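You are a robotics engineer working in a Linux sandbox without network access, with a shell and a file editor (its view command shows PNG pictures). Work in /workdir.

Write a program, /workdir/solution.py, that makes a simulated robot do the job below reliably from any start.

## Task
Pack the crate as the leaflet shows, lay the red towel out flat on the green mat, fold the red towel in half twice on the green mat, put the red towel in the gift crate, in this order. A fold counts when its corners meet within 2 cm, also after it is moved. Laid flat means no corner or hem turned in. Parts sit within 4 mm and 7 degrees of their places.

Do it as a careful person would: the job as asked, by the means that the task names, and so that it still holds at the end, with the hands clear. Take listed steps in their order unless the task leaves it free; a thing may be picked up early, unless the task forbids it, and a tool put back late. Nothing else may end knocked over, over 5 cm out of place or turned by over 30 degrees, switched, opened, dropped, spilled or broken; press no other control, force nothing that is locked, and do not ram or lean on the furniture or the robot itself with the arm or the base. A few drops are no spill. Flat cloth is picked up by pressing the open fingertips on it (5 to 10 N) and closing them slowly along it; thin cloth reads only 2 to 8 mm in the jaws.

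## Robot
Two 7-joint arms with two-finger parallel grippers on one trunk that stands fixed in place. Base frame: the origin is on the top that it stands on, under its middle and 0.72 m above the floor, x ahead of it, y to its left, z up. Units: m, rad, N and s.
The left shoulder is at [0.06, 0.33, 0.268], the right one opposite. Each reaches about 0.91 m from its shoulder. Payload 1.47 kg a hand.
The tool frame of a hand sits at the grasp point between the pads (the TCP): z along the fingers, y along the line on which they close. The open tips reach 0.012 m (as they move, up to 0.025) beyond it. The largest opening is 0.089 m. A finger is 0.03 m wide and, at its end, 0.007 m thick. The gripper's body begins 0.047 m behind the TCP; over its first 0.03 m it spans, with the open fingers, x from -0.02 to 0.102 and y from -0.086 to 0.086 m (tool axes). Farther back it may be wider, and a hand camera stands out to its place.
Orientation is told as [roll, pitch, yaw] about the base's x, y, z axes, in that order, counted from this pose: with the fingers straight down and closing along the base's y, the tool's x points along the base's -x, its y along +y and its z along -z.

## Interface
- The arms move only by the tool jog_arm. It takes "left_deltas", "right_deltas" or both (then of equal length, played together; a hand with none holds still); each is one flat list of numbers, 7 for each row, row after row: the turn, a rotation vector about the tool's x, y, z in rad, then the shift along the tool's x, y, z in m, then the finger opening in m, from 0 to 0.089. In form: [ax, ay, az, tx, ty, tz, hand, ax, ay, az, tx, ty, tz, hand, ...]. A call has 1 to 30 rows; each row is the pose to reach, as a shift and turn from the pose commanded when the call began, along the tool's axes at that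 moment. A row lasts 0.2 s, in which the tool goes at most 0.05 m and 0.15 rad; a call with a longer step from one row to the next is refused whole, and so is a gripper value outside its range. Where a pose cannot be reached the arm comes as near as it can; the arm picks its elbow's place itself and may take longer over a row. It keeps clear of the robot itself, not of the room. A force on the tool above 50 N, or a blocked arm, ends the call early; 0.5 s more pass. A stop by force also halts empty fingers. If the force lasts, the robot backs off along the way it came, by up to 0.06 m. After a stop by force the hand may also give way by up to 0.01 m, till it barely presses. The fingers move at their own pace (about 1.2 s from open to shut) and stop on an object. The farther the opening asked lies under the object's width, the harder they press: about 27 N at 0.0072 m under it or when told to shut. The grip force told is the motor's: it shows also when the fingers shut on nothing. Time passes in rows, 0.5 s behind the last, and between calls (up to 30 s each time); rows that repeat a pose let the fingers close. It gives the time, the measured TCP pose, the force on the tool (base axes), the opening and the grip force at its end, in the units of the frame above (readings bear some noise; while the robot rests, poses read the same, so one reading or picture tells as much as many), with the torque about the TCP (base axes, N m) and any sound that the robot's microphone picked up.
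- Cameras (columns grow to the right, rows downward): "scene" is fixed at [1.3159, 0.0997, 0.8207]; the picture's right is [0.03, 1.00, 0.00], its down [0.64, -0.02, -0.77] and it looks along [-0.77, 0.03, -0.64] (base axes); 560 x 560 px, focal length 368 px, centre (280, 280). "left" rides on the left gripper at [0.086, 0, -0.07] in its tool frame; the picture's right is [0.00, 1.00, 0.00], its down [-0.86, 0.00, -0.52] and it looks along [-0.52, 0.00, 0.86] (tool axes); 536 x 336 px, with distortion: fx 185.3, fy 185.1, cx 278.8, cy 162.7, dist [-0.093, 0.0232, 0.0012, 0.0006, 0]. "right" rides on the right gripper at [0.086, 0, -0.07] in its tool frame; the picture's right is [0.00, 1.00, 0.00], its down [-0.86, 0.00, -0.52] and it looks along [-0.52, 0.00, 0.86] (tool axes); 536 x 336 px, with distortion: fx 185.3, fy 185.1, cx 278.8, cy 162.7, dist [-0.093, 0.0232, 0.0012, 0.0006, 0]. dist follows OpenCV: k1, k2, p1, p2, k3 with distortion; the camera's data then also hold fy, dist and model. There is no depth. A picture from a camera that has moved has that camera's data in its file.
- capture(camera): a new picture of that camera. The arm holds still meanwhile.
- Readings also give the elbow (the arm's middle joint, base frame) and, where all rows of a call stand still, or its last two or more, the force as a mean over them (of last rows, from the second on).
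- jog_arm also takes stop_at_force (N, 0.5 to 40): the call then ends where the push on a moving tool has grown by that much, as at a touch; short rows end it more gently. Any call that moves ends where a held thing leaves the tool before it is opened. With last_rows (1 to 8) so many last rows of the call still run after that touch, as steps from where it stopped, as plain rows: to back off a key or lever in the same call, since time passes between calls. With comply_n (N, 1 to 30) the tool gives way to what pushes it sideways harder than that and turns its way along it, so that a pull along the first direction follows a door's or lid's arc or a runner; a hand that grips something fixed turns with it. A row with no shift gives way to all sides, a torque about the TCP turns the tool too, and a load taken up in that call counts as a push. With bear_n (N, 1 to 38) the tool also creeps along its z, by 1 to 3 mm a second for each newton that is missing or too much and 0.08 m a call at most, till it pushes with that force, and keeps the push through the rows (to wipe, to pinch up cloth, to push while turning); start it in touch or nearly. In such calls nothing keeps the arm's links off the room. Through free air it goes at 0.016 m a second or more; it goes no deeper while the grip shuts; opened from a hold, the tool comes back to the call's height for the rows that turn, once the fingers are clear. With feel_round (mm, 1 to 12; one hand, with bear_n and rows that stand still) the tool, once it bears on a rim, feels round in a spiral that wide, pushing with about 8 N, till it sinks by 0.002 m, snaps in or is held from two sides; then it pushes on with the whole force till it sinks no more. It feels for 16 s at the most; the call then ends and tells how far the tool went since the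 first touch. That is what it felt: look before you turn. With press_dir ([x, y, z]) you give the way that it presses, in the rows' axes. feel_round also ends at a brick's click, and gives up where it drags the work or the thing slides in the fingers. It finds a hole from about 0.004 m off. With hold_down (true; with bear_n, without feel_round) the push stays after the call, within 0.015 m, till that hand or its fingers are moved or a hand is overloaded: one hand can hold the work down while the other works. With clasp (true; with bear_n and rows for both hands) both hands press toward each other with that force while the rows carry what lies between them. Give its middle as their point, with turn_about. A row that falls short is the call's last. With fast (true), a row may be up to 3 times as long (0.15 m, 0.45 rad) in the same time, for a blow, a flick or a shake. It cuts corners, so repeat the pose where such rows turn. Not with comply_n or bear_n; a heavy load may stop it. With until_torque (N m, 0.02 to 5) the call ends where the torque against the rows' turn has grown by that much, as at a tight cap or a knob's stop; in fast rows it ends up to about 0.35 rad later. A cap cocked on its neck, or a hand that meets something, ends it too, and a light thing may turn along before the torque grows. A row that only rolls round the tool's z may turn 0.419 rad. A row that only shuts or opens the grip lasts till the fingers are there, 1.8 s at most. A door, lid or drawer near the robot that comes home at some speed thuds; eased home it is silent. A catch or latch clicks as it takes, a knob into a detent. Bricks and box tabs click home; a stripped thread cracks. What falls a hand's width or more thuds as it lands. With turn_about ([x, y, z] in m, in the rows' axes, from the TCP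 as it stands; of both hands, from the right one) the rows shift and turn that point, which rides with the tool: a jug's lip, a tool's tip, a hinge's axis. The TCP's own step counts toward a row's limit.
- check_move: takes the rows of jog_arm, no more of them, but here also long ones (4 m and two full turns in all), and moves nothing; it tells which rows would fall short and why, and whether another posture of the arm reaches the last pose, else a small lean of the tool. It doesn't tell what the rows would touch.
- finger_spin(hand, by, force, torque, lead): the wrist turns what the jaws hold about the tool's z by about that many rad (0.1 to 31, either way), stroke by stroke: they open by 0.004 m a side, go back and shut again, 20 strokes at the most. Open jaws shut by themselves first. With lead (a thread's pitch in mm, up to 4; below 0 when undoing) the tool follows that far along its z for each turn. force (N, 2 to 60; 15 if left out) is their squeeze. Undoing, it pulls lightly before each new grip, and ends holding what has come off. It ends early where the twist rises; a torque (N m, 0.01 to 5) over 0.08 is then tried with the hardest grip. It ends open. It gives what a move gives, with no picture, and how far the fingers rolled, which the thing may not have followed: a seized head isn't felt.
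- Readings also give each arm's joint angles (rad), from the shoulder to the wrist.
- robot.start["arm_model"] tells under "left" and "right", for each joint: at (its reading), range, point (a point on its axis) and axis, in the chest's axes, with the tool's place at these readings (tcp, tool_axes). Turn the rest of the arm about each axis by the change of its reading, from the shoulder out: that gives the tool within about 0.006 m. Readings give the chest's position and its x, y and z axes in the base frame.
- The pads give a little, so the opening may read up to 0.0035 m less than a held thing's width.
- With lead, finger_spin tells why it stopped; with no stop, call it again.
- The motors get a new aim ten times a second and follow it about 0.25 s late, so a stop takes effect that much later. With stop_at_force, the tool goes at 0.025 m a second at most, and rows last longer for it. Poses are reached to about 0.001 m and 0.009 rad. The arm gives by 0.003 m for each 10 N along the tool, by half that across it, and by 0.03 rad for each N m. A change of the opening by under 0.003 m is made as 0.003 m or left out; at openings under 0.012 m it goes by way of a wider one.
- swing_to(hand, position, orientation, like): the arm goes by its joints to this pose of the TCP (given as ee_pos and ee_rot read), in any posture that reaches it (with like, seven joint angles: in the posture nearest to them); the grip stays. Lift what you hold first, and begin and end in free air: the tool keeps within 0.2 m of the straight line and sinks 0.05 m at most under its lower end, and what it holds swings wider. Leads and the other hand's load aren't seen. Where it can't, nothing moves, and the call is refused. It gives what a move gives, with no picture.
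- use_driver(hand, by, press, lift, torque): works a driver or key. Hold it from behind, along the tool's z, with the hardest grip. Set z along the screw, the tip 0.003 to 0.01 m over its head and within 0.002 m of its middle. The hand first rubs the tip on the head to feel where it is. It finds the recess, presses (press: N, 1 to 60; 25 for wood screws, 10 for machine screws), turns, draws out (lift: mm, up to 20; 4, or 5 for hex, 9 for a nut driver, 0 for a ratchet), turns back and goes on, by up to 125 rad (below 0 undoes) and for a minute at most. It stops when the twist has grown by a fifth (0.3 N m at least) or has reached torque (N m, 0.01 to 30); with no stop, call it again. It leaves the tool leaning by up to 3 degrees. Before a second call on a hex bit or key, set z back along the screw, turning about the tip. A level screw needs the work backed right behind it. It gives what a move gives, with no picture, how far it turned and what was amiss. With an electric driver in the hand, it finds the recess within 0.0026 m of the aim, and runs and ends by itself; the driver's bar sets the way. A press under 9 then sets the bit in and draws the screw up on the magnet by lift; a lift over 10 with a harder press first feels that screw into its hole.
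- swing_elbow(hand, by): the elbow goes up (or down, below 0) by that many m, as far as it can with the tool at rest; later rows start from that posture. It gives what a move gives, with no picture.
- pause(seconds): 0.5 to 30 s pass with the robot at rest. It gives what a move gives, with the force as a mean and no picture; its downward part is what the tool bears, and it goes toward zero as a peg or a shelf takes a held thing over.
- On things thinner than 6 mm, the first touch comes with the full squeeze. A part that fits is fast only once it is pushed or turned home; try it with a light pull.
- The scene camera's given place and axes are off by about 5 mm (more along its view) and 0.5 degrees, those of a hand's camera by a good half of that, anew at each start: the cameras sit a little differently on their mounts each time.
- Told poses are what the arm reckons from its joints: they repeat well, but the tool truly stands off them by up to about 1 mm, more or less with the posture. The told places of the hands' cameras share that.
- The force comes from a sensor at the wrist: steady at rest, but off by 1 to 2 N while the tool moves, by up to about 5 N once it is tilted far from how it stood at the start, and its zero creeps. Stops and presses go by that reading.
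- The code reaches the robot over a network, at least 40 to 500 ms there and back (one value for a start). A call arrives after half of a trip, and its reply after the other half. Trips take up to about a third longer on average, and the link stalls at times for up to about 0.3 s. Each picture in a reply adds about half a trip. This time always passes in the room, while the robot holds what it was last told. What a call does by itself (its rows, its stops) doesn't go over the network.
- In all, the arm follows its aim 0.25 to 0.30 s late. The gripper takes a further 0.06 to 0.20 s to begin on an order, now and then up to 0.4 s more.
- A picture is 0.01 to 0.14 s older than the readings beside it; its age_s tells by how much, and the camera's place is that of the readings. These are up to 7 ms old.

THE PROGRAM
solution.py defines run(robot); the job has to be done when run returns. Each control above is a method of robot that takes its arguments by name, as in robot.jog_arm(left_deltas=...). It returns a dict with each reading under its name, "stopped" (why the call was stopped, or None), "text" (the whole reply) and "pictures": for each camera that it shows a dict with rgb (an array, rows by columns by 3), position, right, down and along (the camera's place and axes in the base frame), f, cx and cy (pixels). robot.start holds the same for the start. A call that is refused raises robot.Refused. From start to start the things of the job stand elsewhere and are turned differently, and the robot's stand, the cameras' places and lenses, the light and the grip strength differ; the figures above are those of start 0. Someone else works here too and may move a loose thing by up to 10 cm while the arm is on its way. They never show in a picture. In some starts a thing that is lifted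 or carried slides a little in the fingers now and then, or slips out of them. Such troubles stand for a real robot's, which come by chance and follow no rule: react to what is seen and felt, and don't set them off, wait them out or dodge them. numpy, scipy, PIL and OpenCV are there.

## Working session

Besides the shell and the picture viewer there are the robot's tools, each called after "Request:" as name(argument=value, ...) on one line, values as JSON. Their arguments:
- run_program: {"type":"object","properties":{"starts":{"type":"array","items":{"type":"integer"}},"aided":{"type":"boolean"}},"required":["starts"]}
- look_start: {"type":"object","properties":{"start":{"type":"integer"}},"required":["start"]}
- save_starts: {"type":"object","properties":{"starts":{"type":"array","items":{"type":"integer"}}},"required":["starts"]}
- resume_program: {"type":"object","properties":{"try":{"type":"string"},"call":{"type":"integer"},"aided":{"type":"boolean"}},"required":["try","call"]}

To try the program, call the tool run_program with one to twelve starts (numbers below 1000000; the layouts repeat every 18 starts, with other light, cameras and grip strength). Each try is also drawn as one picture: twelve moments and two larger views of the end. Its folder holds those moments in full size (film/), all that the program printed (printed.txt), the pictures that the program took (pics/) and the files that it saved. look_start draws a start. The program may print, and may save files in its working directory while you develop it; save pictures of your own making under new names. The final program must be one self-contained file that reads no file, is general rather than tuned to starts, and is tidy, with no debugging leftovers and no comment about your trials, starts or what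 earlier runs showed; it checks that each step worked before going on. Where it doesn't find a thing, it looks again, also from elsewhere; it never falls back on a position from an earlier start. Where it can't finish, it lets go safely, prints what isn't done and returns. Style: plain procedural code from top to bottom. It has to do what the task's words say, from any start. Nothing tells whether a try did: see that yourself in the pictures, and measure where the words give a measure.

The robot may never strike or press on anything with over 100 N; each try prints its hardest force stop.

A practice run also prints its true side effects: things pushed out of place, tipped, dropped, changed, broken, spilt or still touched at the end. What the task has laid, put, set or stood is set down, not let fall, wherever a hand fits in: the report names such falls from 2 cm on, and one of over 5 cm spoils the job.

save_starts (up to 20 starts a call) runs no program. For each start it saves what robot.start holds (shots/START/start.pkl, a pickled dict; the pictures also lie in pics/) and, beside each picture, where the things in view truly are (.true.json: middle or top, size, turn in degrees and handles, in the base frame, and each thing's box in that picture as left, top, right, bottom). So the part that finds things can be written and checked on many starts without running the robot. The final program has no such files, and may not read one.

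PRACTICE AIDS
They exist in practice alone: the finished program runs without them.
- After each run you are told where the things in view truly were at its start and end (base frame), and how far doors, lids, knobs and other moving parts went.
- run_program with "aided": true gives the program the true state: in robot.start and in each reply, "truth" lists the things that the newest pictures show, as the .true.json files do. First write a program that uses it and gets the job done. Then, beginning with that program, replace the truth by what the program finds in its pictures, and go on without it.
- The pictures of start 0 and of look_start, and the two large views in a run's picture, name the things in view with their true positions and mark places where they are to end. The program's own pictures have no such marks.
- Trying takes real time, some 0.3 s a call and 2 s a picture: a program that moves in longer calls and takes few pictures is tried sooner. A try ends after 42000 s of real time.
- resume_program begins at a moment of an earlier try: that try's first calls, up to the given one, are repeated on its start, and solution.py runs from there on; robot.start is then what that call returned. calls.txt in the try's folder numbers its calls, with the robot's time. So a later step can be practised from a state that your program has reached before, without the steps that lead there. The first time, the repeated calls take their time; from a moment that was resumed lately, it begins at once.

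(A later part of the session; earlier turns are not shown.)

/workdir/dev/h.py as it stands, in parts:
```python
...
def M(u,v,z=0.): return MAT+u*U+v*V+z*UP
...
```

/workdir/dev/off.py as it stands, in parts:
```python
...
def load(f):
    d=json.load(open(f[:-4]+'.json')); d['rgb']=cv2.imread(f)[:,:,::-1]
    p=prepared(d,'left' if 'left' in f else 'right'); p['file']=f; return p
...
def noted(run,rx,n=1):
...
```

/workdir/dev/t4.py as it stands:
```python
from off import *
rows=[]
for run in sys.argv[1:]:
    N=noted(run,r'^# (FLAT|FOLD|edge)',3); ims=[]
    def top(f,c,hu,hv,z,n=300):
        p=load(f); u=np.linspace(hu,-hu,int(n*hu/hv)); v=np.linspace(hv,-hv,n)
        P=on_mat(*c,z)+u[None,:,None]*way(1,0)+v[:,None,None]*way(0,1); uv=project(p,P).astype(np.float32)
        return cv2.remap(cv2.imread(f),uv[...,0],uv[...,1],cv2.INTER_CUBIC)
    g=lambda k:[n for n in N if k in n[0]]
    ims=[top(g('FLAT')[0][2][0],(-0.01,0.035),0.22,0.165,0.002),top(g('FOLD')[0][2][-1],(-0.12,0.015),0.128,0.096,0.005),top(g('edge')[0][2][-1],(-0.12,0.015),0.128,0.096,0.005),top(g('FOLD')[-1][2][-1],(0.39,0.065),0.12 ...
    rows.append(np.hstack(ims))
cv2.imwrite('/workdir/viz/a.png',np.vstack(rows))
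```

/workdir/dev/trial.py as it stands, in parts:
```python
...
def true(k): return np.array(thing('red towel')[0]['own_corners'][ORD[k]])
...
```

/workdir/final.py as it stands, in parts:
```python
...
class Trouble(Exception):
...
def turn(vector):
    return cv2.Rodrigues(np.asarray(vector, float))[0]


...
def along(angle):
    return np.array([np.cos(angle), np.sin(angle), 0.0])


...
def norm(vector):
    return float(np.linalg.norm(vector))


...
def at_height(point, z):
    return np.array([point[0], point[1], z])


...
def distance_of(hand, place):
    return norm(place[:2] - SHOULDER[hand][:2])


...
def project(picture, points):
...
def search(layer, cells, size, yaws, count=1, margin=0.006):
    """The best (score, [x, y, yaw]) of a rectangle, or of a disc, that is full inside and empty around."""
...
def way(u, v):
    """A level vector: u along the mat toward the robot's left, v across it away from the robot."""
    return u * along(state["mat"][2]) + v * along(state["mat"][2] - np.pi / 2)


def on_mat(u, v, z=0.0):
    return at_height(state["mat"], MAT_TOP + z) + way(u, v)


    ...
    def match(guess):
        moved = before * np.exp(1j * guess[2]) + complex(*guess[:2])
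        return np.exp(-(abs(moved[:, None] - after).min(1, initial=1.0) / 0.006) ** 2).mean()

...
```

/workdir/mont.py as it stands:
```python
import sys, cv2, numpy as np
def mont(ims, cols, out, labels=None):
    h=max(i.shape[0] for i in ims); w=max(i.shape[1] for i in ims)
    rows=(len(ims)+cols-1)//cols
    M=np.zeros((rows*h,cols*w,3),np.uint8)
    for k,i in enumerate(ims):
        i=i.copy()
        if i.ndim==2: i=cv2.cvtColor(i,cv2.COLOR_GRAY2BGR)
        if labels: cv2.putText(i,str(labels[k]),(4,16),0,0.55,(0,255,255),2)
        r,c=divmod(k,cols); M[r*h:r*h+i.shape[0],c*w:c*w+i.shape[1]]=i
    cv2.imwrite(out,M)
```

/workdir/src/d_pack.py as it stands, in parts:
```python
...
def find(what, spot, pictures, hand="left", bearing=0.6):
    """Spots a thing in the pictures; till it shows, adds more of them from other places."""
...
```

View /workdir/viz/a.png

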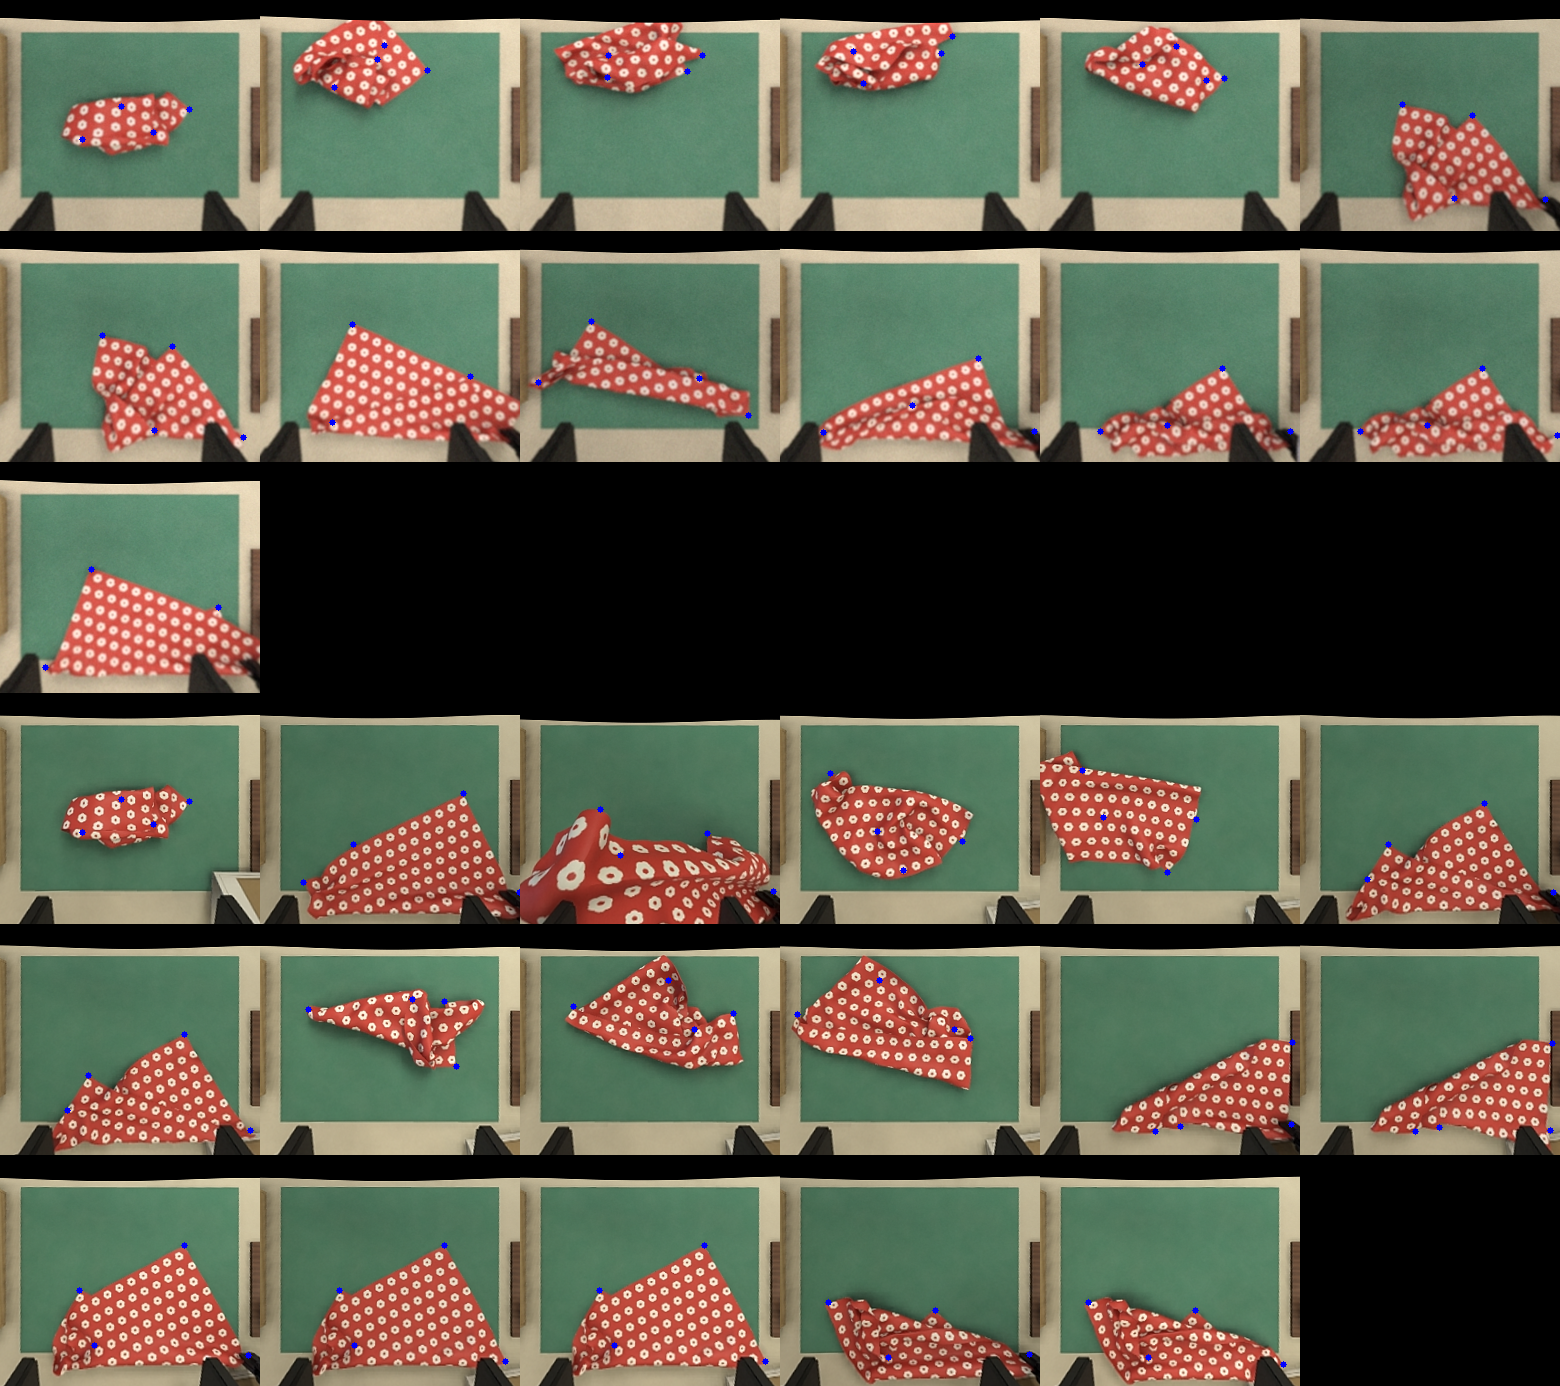

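```bash
cd /workdir/dev && cat > t24.py <<'E'
from off import *
S=pickle.load(open('/workdir/shots/0/start.pkl','rb')); M=S['arm_model']['right']
J=M['joints'] if isinstance(M,dict) and 'joints' in M else M
def fk(q):
    R=np.eye(3); t=np.zeros(3); out=[]
    for j,a in zip(J,q):
        p,ax=np.array(j['point']),np.array(j['axis']); out.append((R@p+t+[0,0,0.2678],R@ax))
        Q=turn(ax*(a-j['at'])); t=t+R@(p-Q@p); R=R@Q
    return out
def leaf(s):
    for f in glob.glob(f'/workdir/shots/{s%18}/pics/*.true.json'):
        for t in json.load(open(f))['things']:
            if 'leaflet' in t['name']:
                c=np.array(t['centre']); y=np.radians(t['yaw']); back=along(y+np.pi/2)
                return at_height(c+0.04*back,0.265)+np.linspace(-0.21,0.21,60)[:,None]*along(y)
def clear(q,E):
    P=fk(q); w=P[5][0]; ax=P[4][1]; w=P[4][0]+((w-P[4][0])@ax)*ax; e=w+((P[3][0]-w)@ax)*ax
    L=e+np.linspace(0,1,40)[:,None]*(w-e); D=np.linalg.norm(L[:,None]-E,axis=-1); i=np.unravel_index(D.argmin(),D.shape)
    return D.min(),i,P[3][0]
if __name__=='__main__':
  for d in sorted(glob.glob('/workdir/runs/%s_start*/log.txt'%sys.argv[1])):
    s=int(d.split('start')[1].split('/')[0]); E=leaf(s)
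    if E is None: continue
    res=[]
    for l in open(d):
        m=re.match(r'(\d+) .* r n=\d+ p=(\[[^]]*\]).* q=(\[[^]]*\])',l)
        if m and 'bear_n' in l:
            q=eval(m.group(3)); p=np.array(eval(m.group(2))); c,i,e=clear(q,E); res.append((round(c*1e3),int(i[0]),int(i[1]),round(distance_of('right',p),3),q[1],q[2],'LEANT'*('leant' in l)))
    if res: print(d.split('/')[-2],*sorted(res)[:2])
E
python t24.py '1[34][0-9]' 2>&1 | tail -40; grep -c . ../runs/141_start1069/log.txt; grep " r n=" ../runs/141_start1069/log.txt | awk '{ if (match($0,/F=\[[^]]*\]/)) { s=substr($0,RSTART+3,RLENGTH-4); split(s,a,","); if (a[1]^2+a[2]^2>9) print substr($0,1,140)} }' | head
```

```text
Traceback (most recent call last):
  File "/workdir/dev/t24.py", line 28, in <module>
    q=eval(m.group(3)); p=np.array(eval(m.group(2))); c,i,e=clear(q,E); res.append((round(c*1e3),int(i[0]),int(i[1]),round(distance_of('right',p),3),q[1],q[2],'LEANT'*('leant' in l)))
                                                            ~~~~~^^^^^
  File "/workdir/dev/t24.py", line 17, in clear
    P=fk(q); w=P[5][0]; ax=P[4][1]; w=P[4][0]+((w-P[4][0])@ax)*ax; e=w+((P[3][0]-w)@ax)*ax
  File "/workdir/dev/t24.py", line 7, in fk
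    p,ax=np.array(j['point']),np.array(j['axis']); out.append((R@p+t+[0,0,0.2678],R@ax))
                  ~^^^^^^^^^
TypeError: string indices must be integers, not 'str'
1037
```

```bash
cd /workdir/dev && python -c "
import pickle
S=pickle.load(open('/workdir/shots/0/start.pkl','rb')); print(S['arm_model']['right'])" | cut -c1-700
sed -i "s/^J=M.*/J=[dict(point=p,axis=a,at=t) for p,a,t in zip(M['point'],M['axis'],M['at'])]/" t24.py; python t24.py '1[34][0-9]' 2>&1 | tail -40
```

```text
{'at': [-0.87127, -0.31503, 0.54053, 2.10504, 0.16546, 1.31161, 2.74313], 'range': [[-3.05433, 3.05433], [-2.02458, 2.05949], [-3.05433, 3.05433], [-0.05236, 3.15905], [-3.05433, 3.05433], [-1.65806, 3.10669], [-3.05433, 3.05433]], 'point': [[0.06, -0.33, 0.0], [0.06, -0.33, 0.0], [0.0016, -0.2605, 0.2786], [0.0498, -0.2759, 0.2926], [0.3783, -0.3992, 0.279], [0.3783, -0.3992, 0.279], [0.4485, -0.4285, 0.182]], 'axis': [[0.0, 0.0, 1.0], [0.7652, 0.6438, 0.0], [-0.1995, 0.2371, 0.9508], [0.3411, 0.9264, -0.1594], [0.8922, -0.3724, -0.2555], [0.3852, 0.9228, -0.0001], [0.0007, -0.0004, -1.0]], 'slides': [False, False, False, False, False, False, False], 'tcp': [0.4486, -0.4286, 0.0322], 'tool_
130_start201 (141, 8, 42, 0.7, 1.11, 0.41, '')
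131_start1010 (90, 32, 59, 0.539, 0.55, 0.35, '') (90, 32, 59, 0.543, 0.55, 0.38, '')
131_start1011 (138, 8, 43, 0.701, 1.12, 0.38, '') (152, 12, 42, 0.668, 1.0, 0.51, '')
131_start1014 (149, 6, 41, 0.7, 1.1, 0.36, '') (152, 8, 41, 0.685, 1.07, 0.53, '')
133_start1008 (138, 9, 47, 0.7, 1.11, 0.41, '') (147, 23, 55, 0.613, 0.75, 0.3, '')
133_start1010 (75, 34, 59, 0.519, 0.5, 0.4, '') (120, 29, 56, 0.574, 0.64, 0.36, '')
133_start1011 (118, 30, 56, 0.555, 0.59, 0.4, '') (122, 29, 53, 0.556, 0.59, 0.35, '')
133_start1012 (129, 10, 44, 0.699, 1.12, 0.42, '') (133, 11, 49, 0.702, 1.09, 0.35, '')
133_start1014 (142, 5, 42, 0.705, 1.14, 0.36, '') (168, 13, 51, 0.672, 0.93, 0.15, '')
133_start1016 (143, 7, 43, 0.691, 1.11, 0.56, '') (150, 8, 45, 0.697, 1.08, 0.37, '')
133_start1017 (140, 5, 39, 0.704, 1.14, 0.41, '') (144, 26, 48, 0.569, 0.61, 0.25, '')
133_start1018 (145, 7, 39, 0.701, 1.1, 0.31, '') (159, 20, 44, 0.623, 0.79, 0.33, '')
133_start1020 (142, 7, 46, 0.702, 1.11, 0.31, '') (153, 23, 54, 0.61, 0.72, 0.21, '')
133_start1021 (125, 8, 54, 0.713, 1.16, 0.3, '') (133, 25, 59, 0.599, 0.73, 0.4, '')
140_start1013 (138, 10, 49, 0.7, 1.09, 0.31, '') (140, 11, 46, 0.683, 1.06, 0.51, '')
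140_start1023 (149, 6, 48, 0.702, 1.11, 0.3, '') (171, 15, 51, 0.642, 0.86, 0.33, '')
140_start1024 (135, 10, 51, 0.699, 1.1, 0.39, '') (143, 12, 51, 0.683, 1.04, 0.47, '')
140_start1028 (132, 9, 44, 0.692, 1.12, 0.57, '') (142, 13, 49, 0.679, 1.03, 0.45, '')
140_start1029 (145, 9, 43, 0.697, 1.08, 0.37, '') (158, 15, 42, 0.654, 0.92, 0.39, '')
140_start1030 (121, 8, 41, 0.7, 1.17, 0.6, 'LEANT') (132, 11, 46, 0.701, 1.1, 0.3, '')
141_start1013 (137, 11, 49, 0.689, 1.08, 0.44, '') (146, 20, 53, 0.632, 0.84, 0.4, '')
141_start1026 (127, 28, 59, 0.584, 0.65, 0.22, '') (131, 27, 59, 0.59, 0.67, 0.24, '')
141_start1028 (116, 27, 59, 0.586, 0.67, 0.31, '') (117, 27, 59, 0.586, 0.68, 0.31, '')
141_start1034 (146, 7, 46, 0.7, 1.1, 0.37, '') (163, 14, 48, 0.661, 0.93, 0.37, '')
141_start1035 (146, 6, 41, 0.702, 1.11, 0.31, '') (163, 20, 45, 0.618, 0.77, 0.33, '')
141_start1036 (121, 30, 50, 0.549, 0.56, 0.29, '') (145, 25, 46, 0.588, 0.69, 0.37, '')
141_start1039 (127, 8, 48, 0.702, 1.15, 0.54, 'LEANT') (128, 9, 51, 0.697, 1.14, 0.54, 'LEANT')
```

```bash
cd /workdir && cat > dev/t25.py <<'E'
import glob,re,sys,numpy as np
def pts(l): return np.array([[int(x) for x in m] for m in re.findall(r'\((-?\d+),(-?\d+),(-?\d+)\)',l)])
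def order(C):
    C=C[np.argsort(C[:,1])]; n=C[:2][np.argsort(-C[:2,0])]; f=C[2:][np.argsort(-C[2:,0])]
    e=(f[0]-f[1])[:2]; L=np.linalg.norm(e); e=e/L; b=np.array([e[1],-e[0]])
    d=lambda a,c,s:(round(float((a-c)[:2]@e*-s)),round(275-float((a-c)[:2]@b)),int(a[2]))
    return f"NL{d(n[0],f[0],1)} NR{d(n[1],f[1],-1)} far {L:.0f} {tuple(map(int,f[0]))} {tuple(map(int,f[1]))}".replace(', ',',')
for d in sorted(glob.glob('/workdir/runs/%s_start*/log.txt'%sys.argv[1])):
    out=[];C=None;after=False
    for l in open(d):
        if l.startswith('# map'): C=pts(l)
        if l.startswith('# hem') and 'True' in l: after=True; out.append(' lay')
        if l.startswith('# spread') and after: sp=re.search(r'\[(.*?)\]',l).group(1); after=False; out[-1]+=' '+(order(C) if len(C)==4 else '')+' sides '+sp
        if l.startswith('# gaps'): out.append('    '+(order(C) if len(C)==4 and out and 'smooth' in out[-1] else '')+' gaps '+' '.join('%.1f'%(1e3*float(x)) for x in re.search(r'\[(.*?)\]',l).group(1).split()))
        if l.startswith('# smoothed') and out and 'gaps' in out[-1]: out[-1]+=' smooth'+l.split()[3]
        if l.startswith('# FLAT') and out: out[-1]+=' FLAT'; f=1
        if l.startswith('# FOLD') and out and out[-1].endswith('FLAT') and "('" in l: out[-1]+=' → '+l[l.find("('")+2:].strip()
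        if l.startswith('# lowest') and out and out[-1]!=' D': out.append(' D')
    if out: print(d.split('/')[-2]); print('\n'.join(out))
E
python dev/t25.py '1[34][013]' | cut -c1-200
```

```text
131_start1010
 lay  sides 0.3909 0.2744
     gaps 7.5 6.4 4.2 5.3 FLAT
 D
 lay  sides 0.3897 0.2715
     gaps 5.0 6.6 22.6 17.0 smooth(174,175,0) smooth(-205,165,0)
 D
 lay  sides 0.3848 0.2616
 D
131_start1011
 lay  sides 0.3827 0.276 
     gaps 7.4 4.3 9.1 2.1 FLAT
131_start1014
 lay  sides 0.3921 0.2753
     gaps 5.7 7.0 12.3 3.9 smooth(169,179,0)
     gaps 4.1 5.7 13.2 4.9 smooth(172,180,0)
 D
 lay  sides 0.3897 0.2701
     gaps 3.8 3.2 3.5 7.7 FLAT
133_start1008
 lay NL(-1,6,16) NR(1,-1,6) far 395 (179,174,6) (-216,164,1) sides 0.3922 0.2765
     gaps 4.5 3.5 4.7 3.2 FLAT → (-221,77,1) (1,-1,3) (-3,0,5) (1,1,13)', 12, 0.019)
133_start1010
 lay NL(121,-82,3) NR(-15,-115,1) far 122 (196,38,10) (119,132,1) sides 0.3864 0.1767
 lay NL(145,-67,2) NR(-24,-110,1) far 122 (191,48,10) (109,138,1) sides 0.387 0.174
 D
 lay NL(7,5,18) NR(6,17,26) far 396 (179,176,1) (-217,162,5) sides 0.389  0.2741
     gaps 7.8 5.3 2.9 2.1 FLAT → (-219,76,1) (-3,-3,5) (-5,-1,7) (-1,2,12)', 11, 0.019)
133_start1011
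 lay NL(-17,33,15) NR(18,4,16) far 388 (177,157,1) (-211,169,1) sides 0.3748 0.2729
 D
 lay NL(3,19,19) NR(5,1,3) far 397 (184,171,1) (-213,167,1) sides 0.3905 0.2728
     gaps 8.6 4.6 4.5 3.6 FLAT
133_start1012
 lay NL(-10,85,13) NR(15,55,4) far 386 (180,150,9) (-206,159,3) sides 0.3829 0.2356
     gaps 9.4 3.2 6.5 1.9 smooth(185,-110,0) smooth(-194,-119,0)
 D
133_start1014
 lay NL(-1,5,11) NR(-10,13,17) far 384 (188,169,6) (-196,161,6) sides 0.3921 0.2756
     gaps 3.1 4.4 5.0 8.3 FLAT → (-219,77,1) (5,-16,3) (4,4,17) (3,4,24)', 29, 0.027)
133_start1016
 lay NL(0,5,15) NR(3,4,13) far 396 (179,175,1) (-217,160,4) sides 0.3927 0.2758
     gaps 5.5 6.1 3.7 3.3 FLAT → (-219,76,1) (-1,-1,5) (1,-2,6) (-4,0,10)', 10, 0.022)
133_start1017
 lay NL(-8,17,19) NR(11,2,12) far 393 (182,162,16) (-211,169,1) sides 0.3923 0.2766
     gaps 5.2 3.0 8.0 4.1 FLAT → (-216,74,1) (-6,-1,1) (-6,-8,10) (-4,-1,17)', 17, 0.042)
133_start1018
 lay NL(-8,24,13) NR(10,7,17) far 394 (186,171,1) (-208,163,1) sides 0.3882 0.2726
     gaps 5.0 6.2 5.0 4.3 FLAT → (-223,73,1) (4,1,3) (2,-22,4) (7,23,2)', 45, 0.03)
133_start1020
 lay NL(2,15,16) NR(3,5,11) far 393 (180,173,1) (-213,164,3) sides 0.3881 0.2743
     gaps 2.4 5.7 5.4 8.1 FLAT → (-217,76,1) (-1,-3,4) (-5,-9,5) (-6,-5,10)', 12, 0.022)
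133_start1021
 lay NL(10,18,17) NR(2,7,16) far 396 (188,170,4) (-208,158,1) sides 0.3932 0.2734
     gaps 13.8 4.3 2.3 2.1 smooth(190,-101,0)
    NL(8,15,14) NR(2,7,16) far 396 (188,170,4) (-208,158,1) gaps 12.3 5.7 3.5 2.9 smooth(189,-101,0)
    NL(8,14,13) NR(2,7,16) far 396 (188,170,4) (-208,158,1) gaps 13.1 6.2 3.1 2.1
 D
140_start1013
 lay NL(21,25,24) NR(-4,0,11) far 392 (182,176,1) (-210,166,1) sides 0.3916 0.2756
     gaps 15.3 5.1 4.9 6.5 smooth(179,-98,0) smooth(-207,166,0)
    NL(6,3,15) NR(1,-1,11) far 396 (182,176,1) (-214,167,1) gaps 4.0 2.7 3.9 4.6 FLAT
140_start1022
 lay NL(7,-2,1) NR(3,2,1) far 396 (171,202,-2) (-224,173,1) sides 0.3913 0.2702
 D
 lay NL(3,13,2) NR(-5,14,2) far 387 (171,171,1) (-215,140,2) sides 0.3875 0.2657
     gaps 14.6 11.3 4.4 6.6 smooth(190,-97,0) smooth(-188,-131,0) smooth(-212,143,0)
    NL(-7,4,2) NR(11,-1,1) far 394 (154,175,1) (-240,174,-2) gaps 6.0 3.0 3.3 3.0 FLAT → (-219,75,1) (-6,-4,2) (-2,2,6) (-4,5,8)', 11, 0.018)
140_start1023
 lay NL(-9,17,18) NR(5,1,13) far 391 (180,165,13) (-211,168,1) sides 0.3937 0.2758
     gaps 8.0 5.1 4.0 3.0 FLAT → (-218,75,1) (-2,-2,5) (23,-2,4) (-1,1,16)', 28, 0.026)
140_start1024
 lay NL(-10,20,19) NR(10,6,10) far 388 (171,169,8) (-217,164,3) sides 0.3882 0.2735
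     gaps 9.9 9.2 2.1 4.7 FLAT → (-217,75,1) (-6,0,3) (-2,-11,4) (-4,-2,10)', 11, 0.021)
140_start1029
 lay NL(1,9,20) NR(14,2,9) far 396 (178,172,1) (-218,161,1) sides 0.3864 0.2704
     gaps 4.2 7.7 10.8 5.2 smooth(168,178,0)
    NL(3,8,20) NR(14,2,10) far 397 (179,173,1) (-218,161,1) gaps 3.5 7.1 6.8 3.0 FLAT → (-217,74,1) (-4,1,3) (-3,-6,6) (-4,-2,17)', 17, 0.021)
140_start1030
 lay NL(-5,8,7) NR(4,-1,8) far 393 (183,174,8) (-210,167,2) sides 0.3923 0.2748
     gaps 5.7 6.2 3.1 2.8 FLAT → (-217,77,1) (-2,-1,4) (-4,-4,5) (-8,-5,14)', 16, 0.022)
141_start1013
 lay NL(0,1,2) NR(0,1,10) far 394 (167,192,-2) (-226,160,1) sides 0.3931 0.2728
 D
 lay NL(4,1,7) NR(-5,5,12) far 391 (172,186,-2) (-218,165,1) sides 0.3904 0.2697
     gaps 4.6 4.5 4.9 7.6 smooth(-211,169,0)
    NL(-4,2,7) NR(3,2,10) far 395 (174,186,0) (-221,184,-2) gaps 5.5 5.3 2.0 18.2 smooth(-210,180,0)
 D
 lay
141_start1026
 lay NL(2,-1,2) NR(0,0,7) far 394 (169,193,-2) (-224,163,1) sides 0.3911 0.2738
 D
 lay
 D NL(-14,-96,10) NR(32,-118,7) far 147 (194,1,7) (140,138,1) sides 0.3881 0.2057
 lay NL(0,2,13) NR(6,2,13) far 396 (183,175,1) (-213,168,1) sides 0.3935 0.2745
     gaps 2.3 6.4 2.0 6.6 FLAT
141_start1034
 lay NL(4,9,10) NR(7,3,9) far 396 (189,168,1) (-207,161,1) sides 0.3913 0.2727
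     gaps 4.6 5.7 4.7 4.7 FLAT → (-218,75,1) (1,1,2) (-6,0,8) (-1,-1,13)', 12, 0.019)
141_start1035
 lay NL(10,2,1) NR(1,0,7) far 396 (182,174,1) (-214,166,1) sides 0.393  0.2762
     gaps 9.9 3.2 3.8 4.3 FLAT → (-219,76,1) (0,0,3) (-5,-1,4) (4,3,5)', 10, 0.018)
141_start1036
 lay NL(0,-1,6) NR(2,6,13) far 394 (176,175,1) (-218,157,6) sides 0.3933 0.275 
     gaps 3.4 5.6 2.1 4.3 FLAT → (-214,74,1) (-4,-1,6) (-4,1,8) (-9,1,10)', 13, 0.027)
141_start1039
 lay NL(-17,38,17) NR(18,3,12) far 392 (182,149,19) (-210,167,1) sides 0.3892 0.2735
     gaps 23.8 4.2 8.2 3.9 smooth(182,-101,0) smooth(175,174,0)
 D
 lay NL(6,18,20) NR(-4,6,16) far 393 (185,173,1) (-208,167,1) sides 0.3906 0.2741
     gaps 6.9 6.8 3.2 8.4 smooth(-202,169,0)
    NL(6,18,20) NR(-4,6,16) far 393 (185,173,1) (-208,167,1) gaps 6.7 8.1 4.1 7.4 FLAT → (-222,75,1) (2,1,2) (-8,-16,8) (11,5,16)', 29, 0.027)
141_start1040
 lay NL(5,9,15) NR(3,2,5) far 396 (189,174,1) (-207,161,1) sides 0.3909 0.2735
     gaps 8.7 5.3 2.5 5.9 FLAT → (-218,77,1) (-1,-5,2) (-8,-1,5) (-4,-1,13)', 13, 0.02)
```

```bash
cd /workdir && for d in runs/1[34][013]_start*; do awk -v d=${d#runs/} '/^# ONCE/{o=$0} /^# FOLD/ && o{i=index($0,"(\x27"); print d, substr(o,10,55), "->", substr($0,i+2); o=""} /^# STOWED/{print "      STOWED", last} /^# FOLD/{last=substr($0,index($0,"(\x27")+2)}' $d/log.txt 2>/dev/null; done | grep -v "^131"; cd dev; python t4.py 133_start1014 133_start1018 140_start1023 141_start1039 2>&1 | tail -1
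```

```text
130_start201 (178,85,5) (-217,74,3) (-218,76,1) (179,82,1)', 0.49, 0 -> (-225,78,6) (7,-4,3) (7,-1,1) (1,1,9)', 10)
      STOWED (293,136,8) (4,-5,5) (4,-3,3) (0,-1,11)', 9)
      STOWED  FOLD (392,60,0) [ 0.0011 -0.0006] 0.977 [0.0042 0.0101 0.0046 0.0071] 
      STOWED  FOLD (392,65,0) [0.001  0.0071] 0.958 [0.0055 0.0069 0.004  0.0018] 
133_start1008 (175,84,6) (-220,78,2) (-221,77,1) (175,84,1)', 0.48, 0 -> (-221,77,1) (1,-1,3) (-3,0,5) (1,1,13)', 12, 0.019)
      STOWED (286,124,3) (1,1,4) (-1,-2,7) (23,8,15)', 27, 0.03)
133_start1010 (176,84,3) (-219,76,9) (-219,76,2) (176,84,1)', 0.48, 0 -> (-219,76,1) (-3,-3,5) (-5,-1,7) (-1,2,12)', 11, 0.019)
      STOWED (284,122,3) (-1,-1,6) (-1,-2,9) (18,5,16)', 22, 0.029)
133_start1014 (-219,77,1) (178,82,1) (176,82,5) (-214,63,3)', 0.49, 0 -> (-219,77,1) (5,-16,3) (4,4,17) (3,4,24)', 29, 0.027)
      STOWED (284,117,3) (-1,-6,9) (2,5,14) (17,11,14)', 25, 0.026)
133_start1016 (179,83,1) (-218,75,1) (-220,75,7) (176,84,2)', 0.49, 0 -> (-219,76,1) (-1,-1,5) (1,-2,6) (-4,0,10)', 10, 0.022)
      STOWED (292,129,3) (-1,0,7) (11,2,9) (29,19,11)', 36, 0.041)
133_start1017 (175,82,1) (-216,75,1) (-221,77,2) (173,71,17)', 0.48,  -> (-216,74,1) (-6,-1,1) (-6,-8,10) (-4,-1,17)', 17, 0.042)
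      STOWED (295,132,3) (-3,0,5) (-2,-9,8) (63,-1,15)', 67, 0.039)
133_start1018 (-216,77,2) (180,64,3) (171,101,1) (-223,73,1)', 0.5, 0 -> (-223,73,1) (4,1,3) (2,-22,4) (7,23,2)', 45, 0.03)
133_start1020 (177,81,1) (-217,76,1) (-218,73,5) (176,84,5)', 0.48, 0 -> (-217,76,1) (-1,-3,4) (-5,-9,5) (-6,-5,10)', 12, 0.022)
      STOWED (288,123,3) (0,-4,7) (-3,-11,7) (20,16,8)', 35, 0.025)
140_start1022 (-220,74,1) (176,82,1) (173,83,2) (-221,74,4)', 0.48, 0 -> (-219,75,1) (-6,-4,2) (-2,2,6) (-4,5,8)', 11, 0.018)
      STOWED (299,131,3) (-2,-2,4) (-1,2,7) (-2,2,10)', 8, 0.021)
140_start1023 (179,82,1) (-218,75,1) (-220,76,3) (172,79,14)', 0.48,  -> (-218,75,1) (-2,-2,5) (23,-2,4) (-1,1,16)', 28, 0.026)
      STOWED (298,130,3) (1,-1,6) (-1,-7,7) (-1,-1,18)', 15, 0.023)
140_start1024 (-222,76,7) (171,81,9) (176,82,1) (-217,76,1)', 0.49, 0 -> (-217,75,1) (-6,0,3) (-2,-11,4) (-4,-2,10)', 11, 0.021)
      STOWED (294,129,3) (-2,1,7) (-1,-10,7) (-1,-7,13)', 12, 0.024)
140_start1029 (177,81,1) (-216,74,1) (-221,76,4) (174,83,11)', 0.48,  -> (-217,74,1) (-4,1,3) (-3,-6,6) (-4,-2,17)', 17, 0.021)
      STOWED (298,127,3) (-3,1,6) (-4,-6,10) (1,-3,19)', 16, 0.028)
140_start1030 (179,80,1) (-216,76,1) (-219,76,5) (176,85,8)', 0.48, 0 -> (-217,77,1) (-2,-1,4) (-4,-4,5) (-8,-5,14)', 16, 0.022)
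      STOWED (297,127,3) (-1,0,7) (-2,-2,8) (-4,-5,17)', 15, 0.024)
141_start1034 (178,85,2) (-216,76,2) (-218,75,1) (176,81,1)', 0.48, 0 -> (-218,75,1) (1,1,2) (-6,0,8) (-1,-1,13)', 12, 0.019)
141_start1035 (177,83,9) (-220,72,3) (-219,76,1) (175,83,7)', 0.48, 0 -> (-219,76,1) (0,0,3) (-5,-1,4) (4,3,5)', 10, 0.018)
141_start1036 (-217,75,8) (178,75,1) (182,73,1) (-214,74,1)', 0.48, 0 -> (-214,74,1) (-4,-1,6) (-4,1,8) (-9,1,10)', 13, 0.027)
      STOWED (298,121,3) (-1,0,7) (-5,2,10) (-4,3,13)', 11, 0.021)
141_start1039 (-222,75,1) (174,84,1) (178,84,3) (-220,76,2)', 0.48, 0 -> (-222,75,1) (2,1,2) (-8,-16,8) (11,5,16)', 29, 0.027)
141_start1040 (178,86,2) (-218,74,3) (-218,77,1) (178,81,1)', 0.48, 0 -> (-218,77,1) (-1,-5,2) (-8,-1,5) (-4,-1,13)', 13, 0.02)
      STOWED (302,134,3) (-1,-3,4) (-5,1,8) (-3,-3,16)', 14, 0.023)
IndexError: list index out of range
```

```bash
cd /workdir/dev && cat > t26.py <<'E'
from off import *
def pts(l): return np.array([[int(x) for x in m] for m in re.findall(r'\((-?\d+),(-?\d+),(-?\d+)\)',l)])
cols=[]
for run in sys.argv[1:]:
    N=noted(run,r'^# (FLAT)',3); l,call,fs=N[0]; C=pts(l); ims=[]
    for f,c in ((fs[1],(0.16,-0.07)),(fs[2],(0.16,-0.07)),(fs[2],(-0.17,-0.08)),(fs[1],(0.15,0.14))):
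        p=load(f); h=0.06; u=np.linspace(h,-h,220); v=np.linspace(h,-h,220)
        P=on_mat(*c,0.002)+u[None,:,None]*way(1,0)+v[:,None,None]*way(0,1); uv=project(p,P).astype(np.float32)
        im=cv2.remap(cv2.imread(f),uv[...,0],uv[...,1],cv2.INTER_CUBIC)
        for q in C: cv2.circle(im,(int((h-q[0]/1e3+c[0])/2/h*220),int((h-q[1]/1e3+c[1])/2/h*220)),3,(255,0,0),-1)
        q=C[np.argmin(np.linalg.norm(C[:,:2]/1e3-c,axis=1))]
        cv2.putText(im,f'{run[-4:]} z{q[2]}',(3,14),0,0.5,(0,0,0),2); ims.append(im)
    cols.append(np.vstack(ims))
cv2.imwrite('/workdir/viz/a.png',np.hstack(cols))
E
python t26.py 133_start1018 141_start1039 133_start1020 133_start1014 140_start1023 133_start1010 141_start1036 141_start1034
```

```text
(no output)
```

View /workdir/viz/a.png

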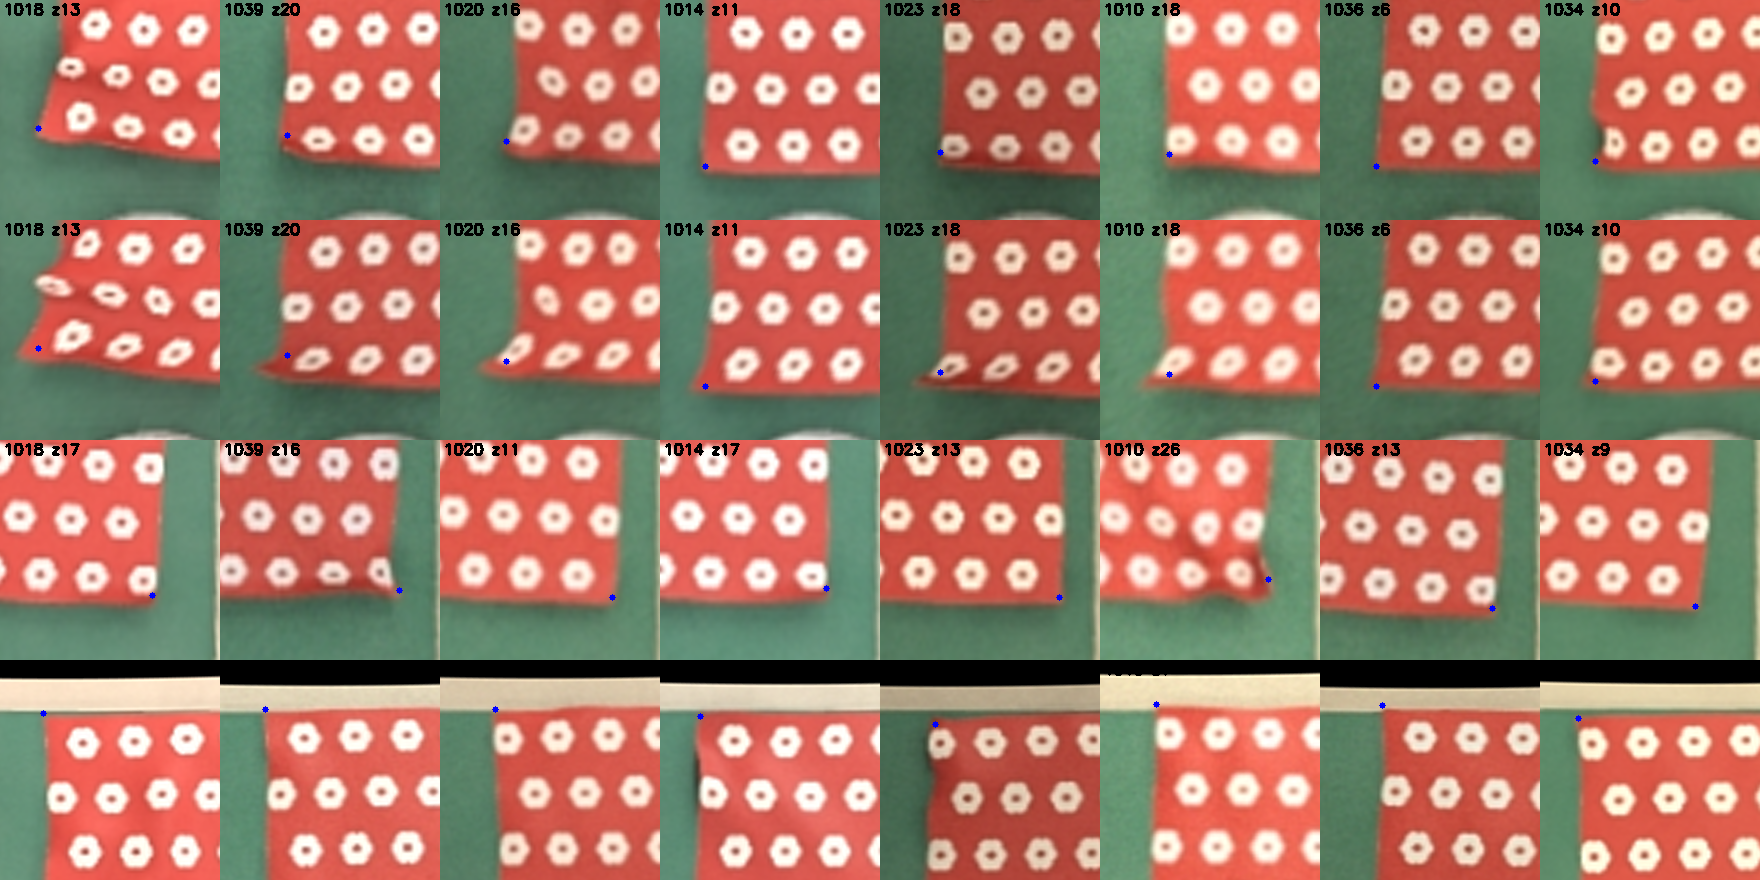

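```bash
cd /workdir && cat dev/extra.py verbose.py dev/ed.py; cat runs/139_start1020/printed.txt | head -5; ls dev/*.py | tr '\n' ' '
```

```text
def see(tag):
    look("left"); note("SEE", tag, rel(), opening("left"))
def clamp_fold(depth, span):
    middle, (out, far), sides = check_fold(*towel_map(-0.1)[:2])
    edge = middle + sides[0] / 2 * out
    travel("left", *viewpoint(at_height(edge, 0.2) + 0.05 * far, heading(-far), 0.1), 0.1, OPEN)
    cells = grid(edge, 0.1, MAP_CELL) + (MAT_TOP + 0.006) * UP
    band = (np.abs((cells - edge) @ np.c_[out, far]) < (0.016, 0.025)).all(-1)
    seen = edge + (cloth_on(look("left"), cells)[band].mean() - 0.5) * 0.032 * out
    note("edge", mm(edge), mm(seen), depth, span)
    gather("left", seen - depth * out, far, span, toward=-out)
    see("clamped")
    return opening("left") > 0.003
def stow():
    look_at_crate(crate_view)
    for bite in [(0.008, 0.03), (0.013, 0.042), (0.018, 0.052), (0.022, 0.06)][START % 2 == 0:]:
        if clamp_fold(*bite):
            break
        let_go(["left"], 0.03)
    else:
        raise Trouble("the folded towel was not caught by all its layers")
    for x, z, lean, step in ((0.295, 0.06, 0.1, 0.02), (0.185, 0.095, 0.25, 0.02), (0.065, 0.095, 0.25, 0.015), (0.02, 0.0875, 0.25, 0.012),
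                             (-0.025, 0.08, 0.25, 0.012), (-0.072, 0.06, 0.1, 0.01), (-0.085, 0.046, 0.0, 0.008)):
        place, yaw = at_height(shifted(state["crate"], x, BAY_Y), z), state["crate"][2]
        carry({"left": (place, reaching("left", place, along(yaw + np.pi / 2), lean * along(yaw)))}, step)
        see(x)
    let_go(["left"], 0.036)
    see("free")
    cells, cloth, off = bay_map()
    if not cloth.any() or (off[cloth] > (0.122, 0.1)).any(1).mean() > 0.01:
        raise Trouble("the towel does not lie in the crate")
    middle, (out, far), sides = check_fold(cells, cloth, (0.013, 0.018))
    if thing("red towel"):
        axes = reaching("left", at_height(middle, 0.03), far)
        def at(u, z): return at_height(middle + u * out + 0.025 * far, z + 0.025)
        travel("left", at(0.085, 0.06), axes, 0.1, 0.0)
        move("left", at(0.085, FLOOR + 0.012), step=0.01)
        move("left", at(-0.088, FLOOR + 0.010), step=0.008)
        note("force", force("left"))
        rise("left", 0.13)
        see("stroked")
        bay_map()
ATTEMPTS = 1
"python verbose.py [minutes]: self-contained solution.py that keeps the notes and writes log.txt"
import glob,sys
s='\n\n'.join(open(f).read() for f in sorted(glob.glob('/workdir/src/*.py')))
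h=open('/workdir/dev/h.py').read(); spy=h[h.index('class Spy'):h.index('def source')]
spy=spy.replace("t=time.time(); s.n+=1","t=time.time(); s.n+=1\n            if t-T0[0]>%d: raise TimeoutError('practice time is up')"%(60*int(sys.argv[1])))
s+='''

import time,pickle,traceback
np.set_printoptions(precision=4,suppress=True,linewidth=170)
T0=[0]
'''+spy+'''
def note(*a):
    state['robot'].note(*a)
    if a[0]=='FLAT' and thing('red towel'): ORDER[:]=[{(0,0):0,(0,1):1,(1,1):2,(1,0):3}[(int(toM(p)[0]>0),int(toM(p)[1]>0.03))] for p in thing('red towel')[0]['own_corners']]
    if 'mat' in state and 'crate' in state: pickle.dump({**{k:state[k] for k in ('mount','gains','mat','crate')},'hanging':on_mat(-0.15,0.02)},open('cal.pkl','wb'))
def thing(name): return [t for t in state['robot'].truth or [] if t['name']==name]
def toM(p):
    d=np.array(p)-on_mat(0,0); return np.array([d@way(1,0),d@way(0,1),d[2]])
def mm(p): return '(%d,%d,%d)'%tuple(np.round(toM(p)*1e3))
def corners():
    t=thing('red towel')
    return (' '.join(map(mm,t[0]['own_corners'])),t[0]['lies_open'],t[0]['top_z']) if t else ''
def rel():
    t=thing('red towel')
    if not t: return ''
    c=np.array([toM(p) for p in t[0]['own_corners']])*1e3; c=c[np.argsort(ORDER)] if ORDER else c
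    return ' '.join('(%d,%d,%d)'%tuple(p) for p in np.round(np.r_[c[:1],c[1:]-c[0]*[1,1,0]])), round(max(norm(a-b) for a in c for b in c)), t[0]['top_z']
ORDER=[]
def part(name): return [(t['centre'],t['yaw'],t['tilt'],t['foot_top_z'][0]) for t in thing(name.replace("first ","").replace("second ",""))]
job=run
def run(robot):
    T0[0]=time.time()
    try: job(Spy(robot))
    except Exception as e:
        print('CRASH',repr(e)); note('FAILED',repr(e),[(x.name,x.lineno) for x in traceback.extract_tb(e.__traceback__)][1:7])
    note('END',round((time.time()-T0[0])/60),'min',time.strftime('%H:%M'))
'''
if len(sys.argv)>2: s+='\nimport os,re\nSTART=int((re.findall(r"start(\\d+)",os.getcwd()) or [0])[-1])\n'+open(sys.argv[2]).read()
open('/workdir/solution.py','w').write(s)
"tiny editor for src/: replace whole functions or strings"
import re
class F:
    def __init__(s,p): s.p='/workdir/src/'+p; s.s=open(s.p).read()
    def sub(s,name,new):
        m=re.search(r'^def %s\(.*?(?=^def |^# -----|^[A-Z_]+(, [A-Z_]+)* = |\Z)'%name,s.s,re.S|re.M); assert m,name
        s.s=s.s[:m.start()]+(new.strip('\n')+'\n\n\n' if new else '')+s.s[m.end():]; return s
    def rep(s,a,b):
        assert s.s.count(a)==1,(s.s.count(a),a); s.s=s.s.replace(a,b); return s
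    def __enter__(s): return s
    def __exit__(s,t,*a):
        if t is None: open(s.p,'w').write(s.s.rstrip('\n')+'\n')
dev/corn.py dev/corn2.py dev/corn3.py dev/dry.py dev/ed.py dev/exp120.py dev/exp128.py dev/extra.py dev/fall.py dev/fit.py dev/h.py dev/heaps.py dev/hems.py dev/hems2.py dev/hems3.py dev/kin.py dev/last.py dev/leaf.py dev/leaf2.py dev/lint.py dev/loc.py dev/maps.py dev/off.py dev/post.py dev/rows.py dev/rows2.py dev/rows3.py dev/strip.py dev/t1.py dev/t10.py dev/t11.py dev/t12.py dev/t13.py dev/t14.py dev/t15.py dev/t16.py dev/t17.py dev/t18.py dev/t19.py dev/t2.py dev/t20.py dev/t21.py dev/t22.py dev/t23.py dev/t24.py dev/t25.py dev/t26.py dev/t3.py dev/t4.py dev/t5.py dev/t6.py dev/t7.py dev/t8.py dev/t9.py dev/tools.py dev/trial.py dev/x.py 
```

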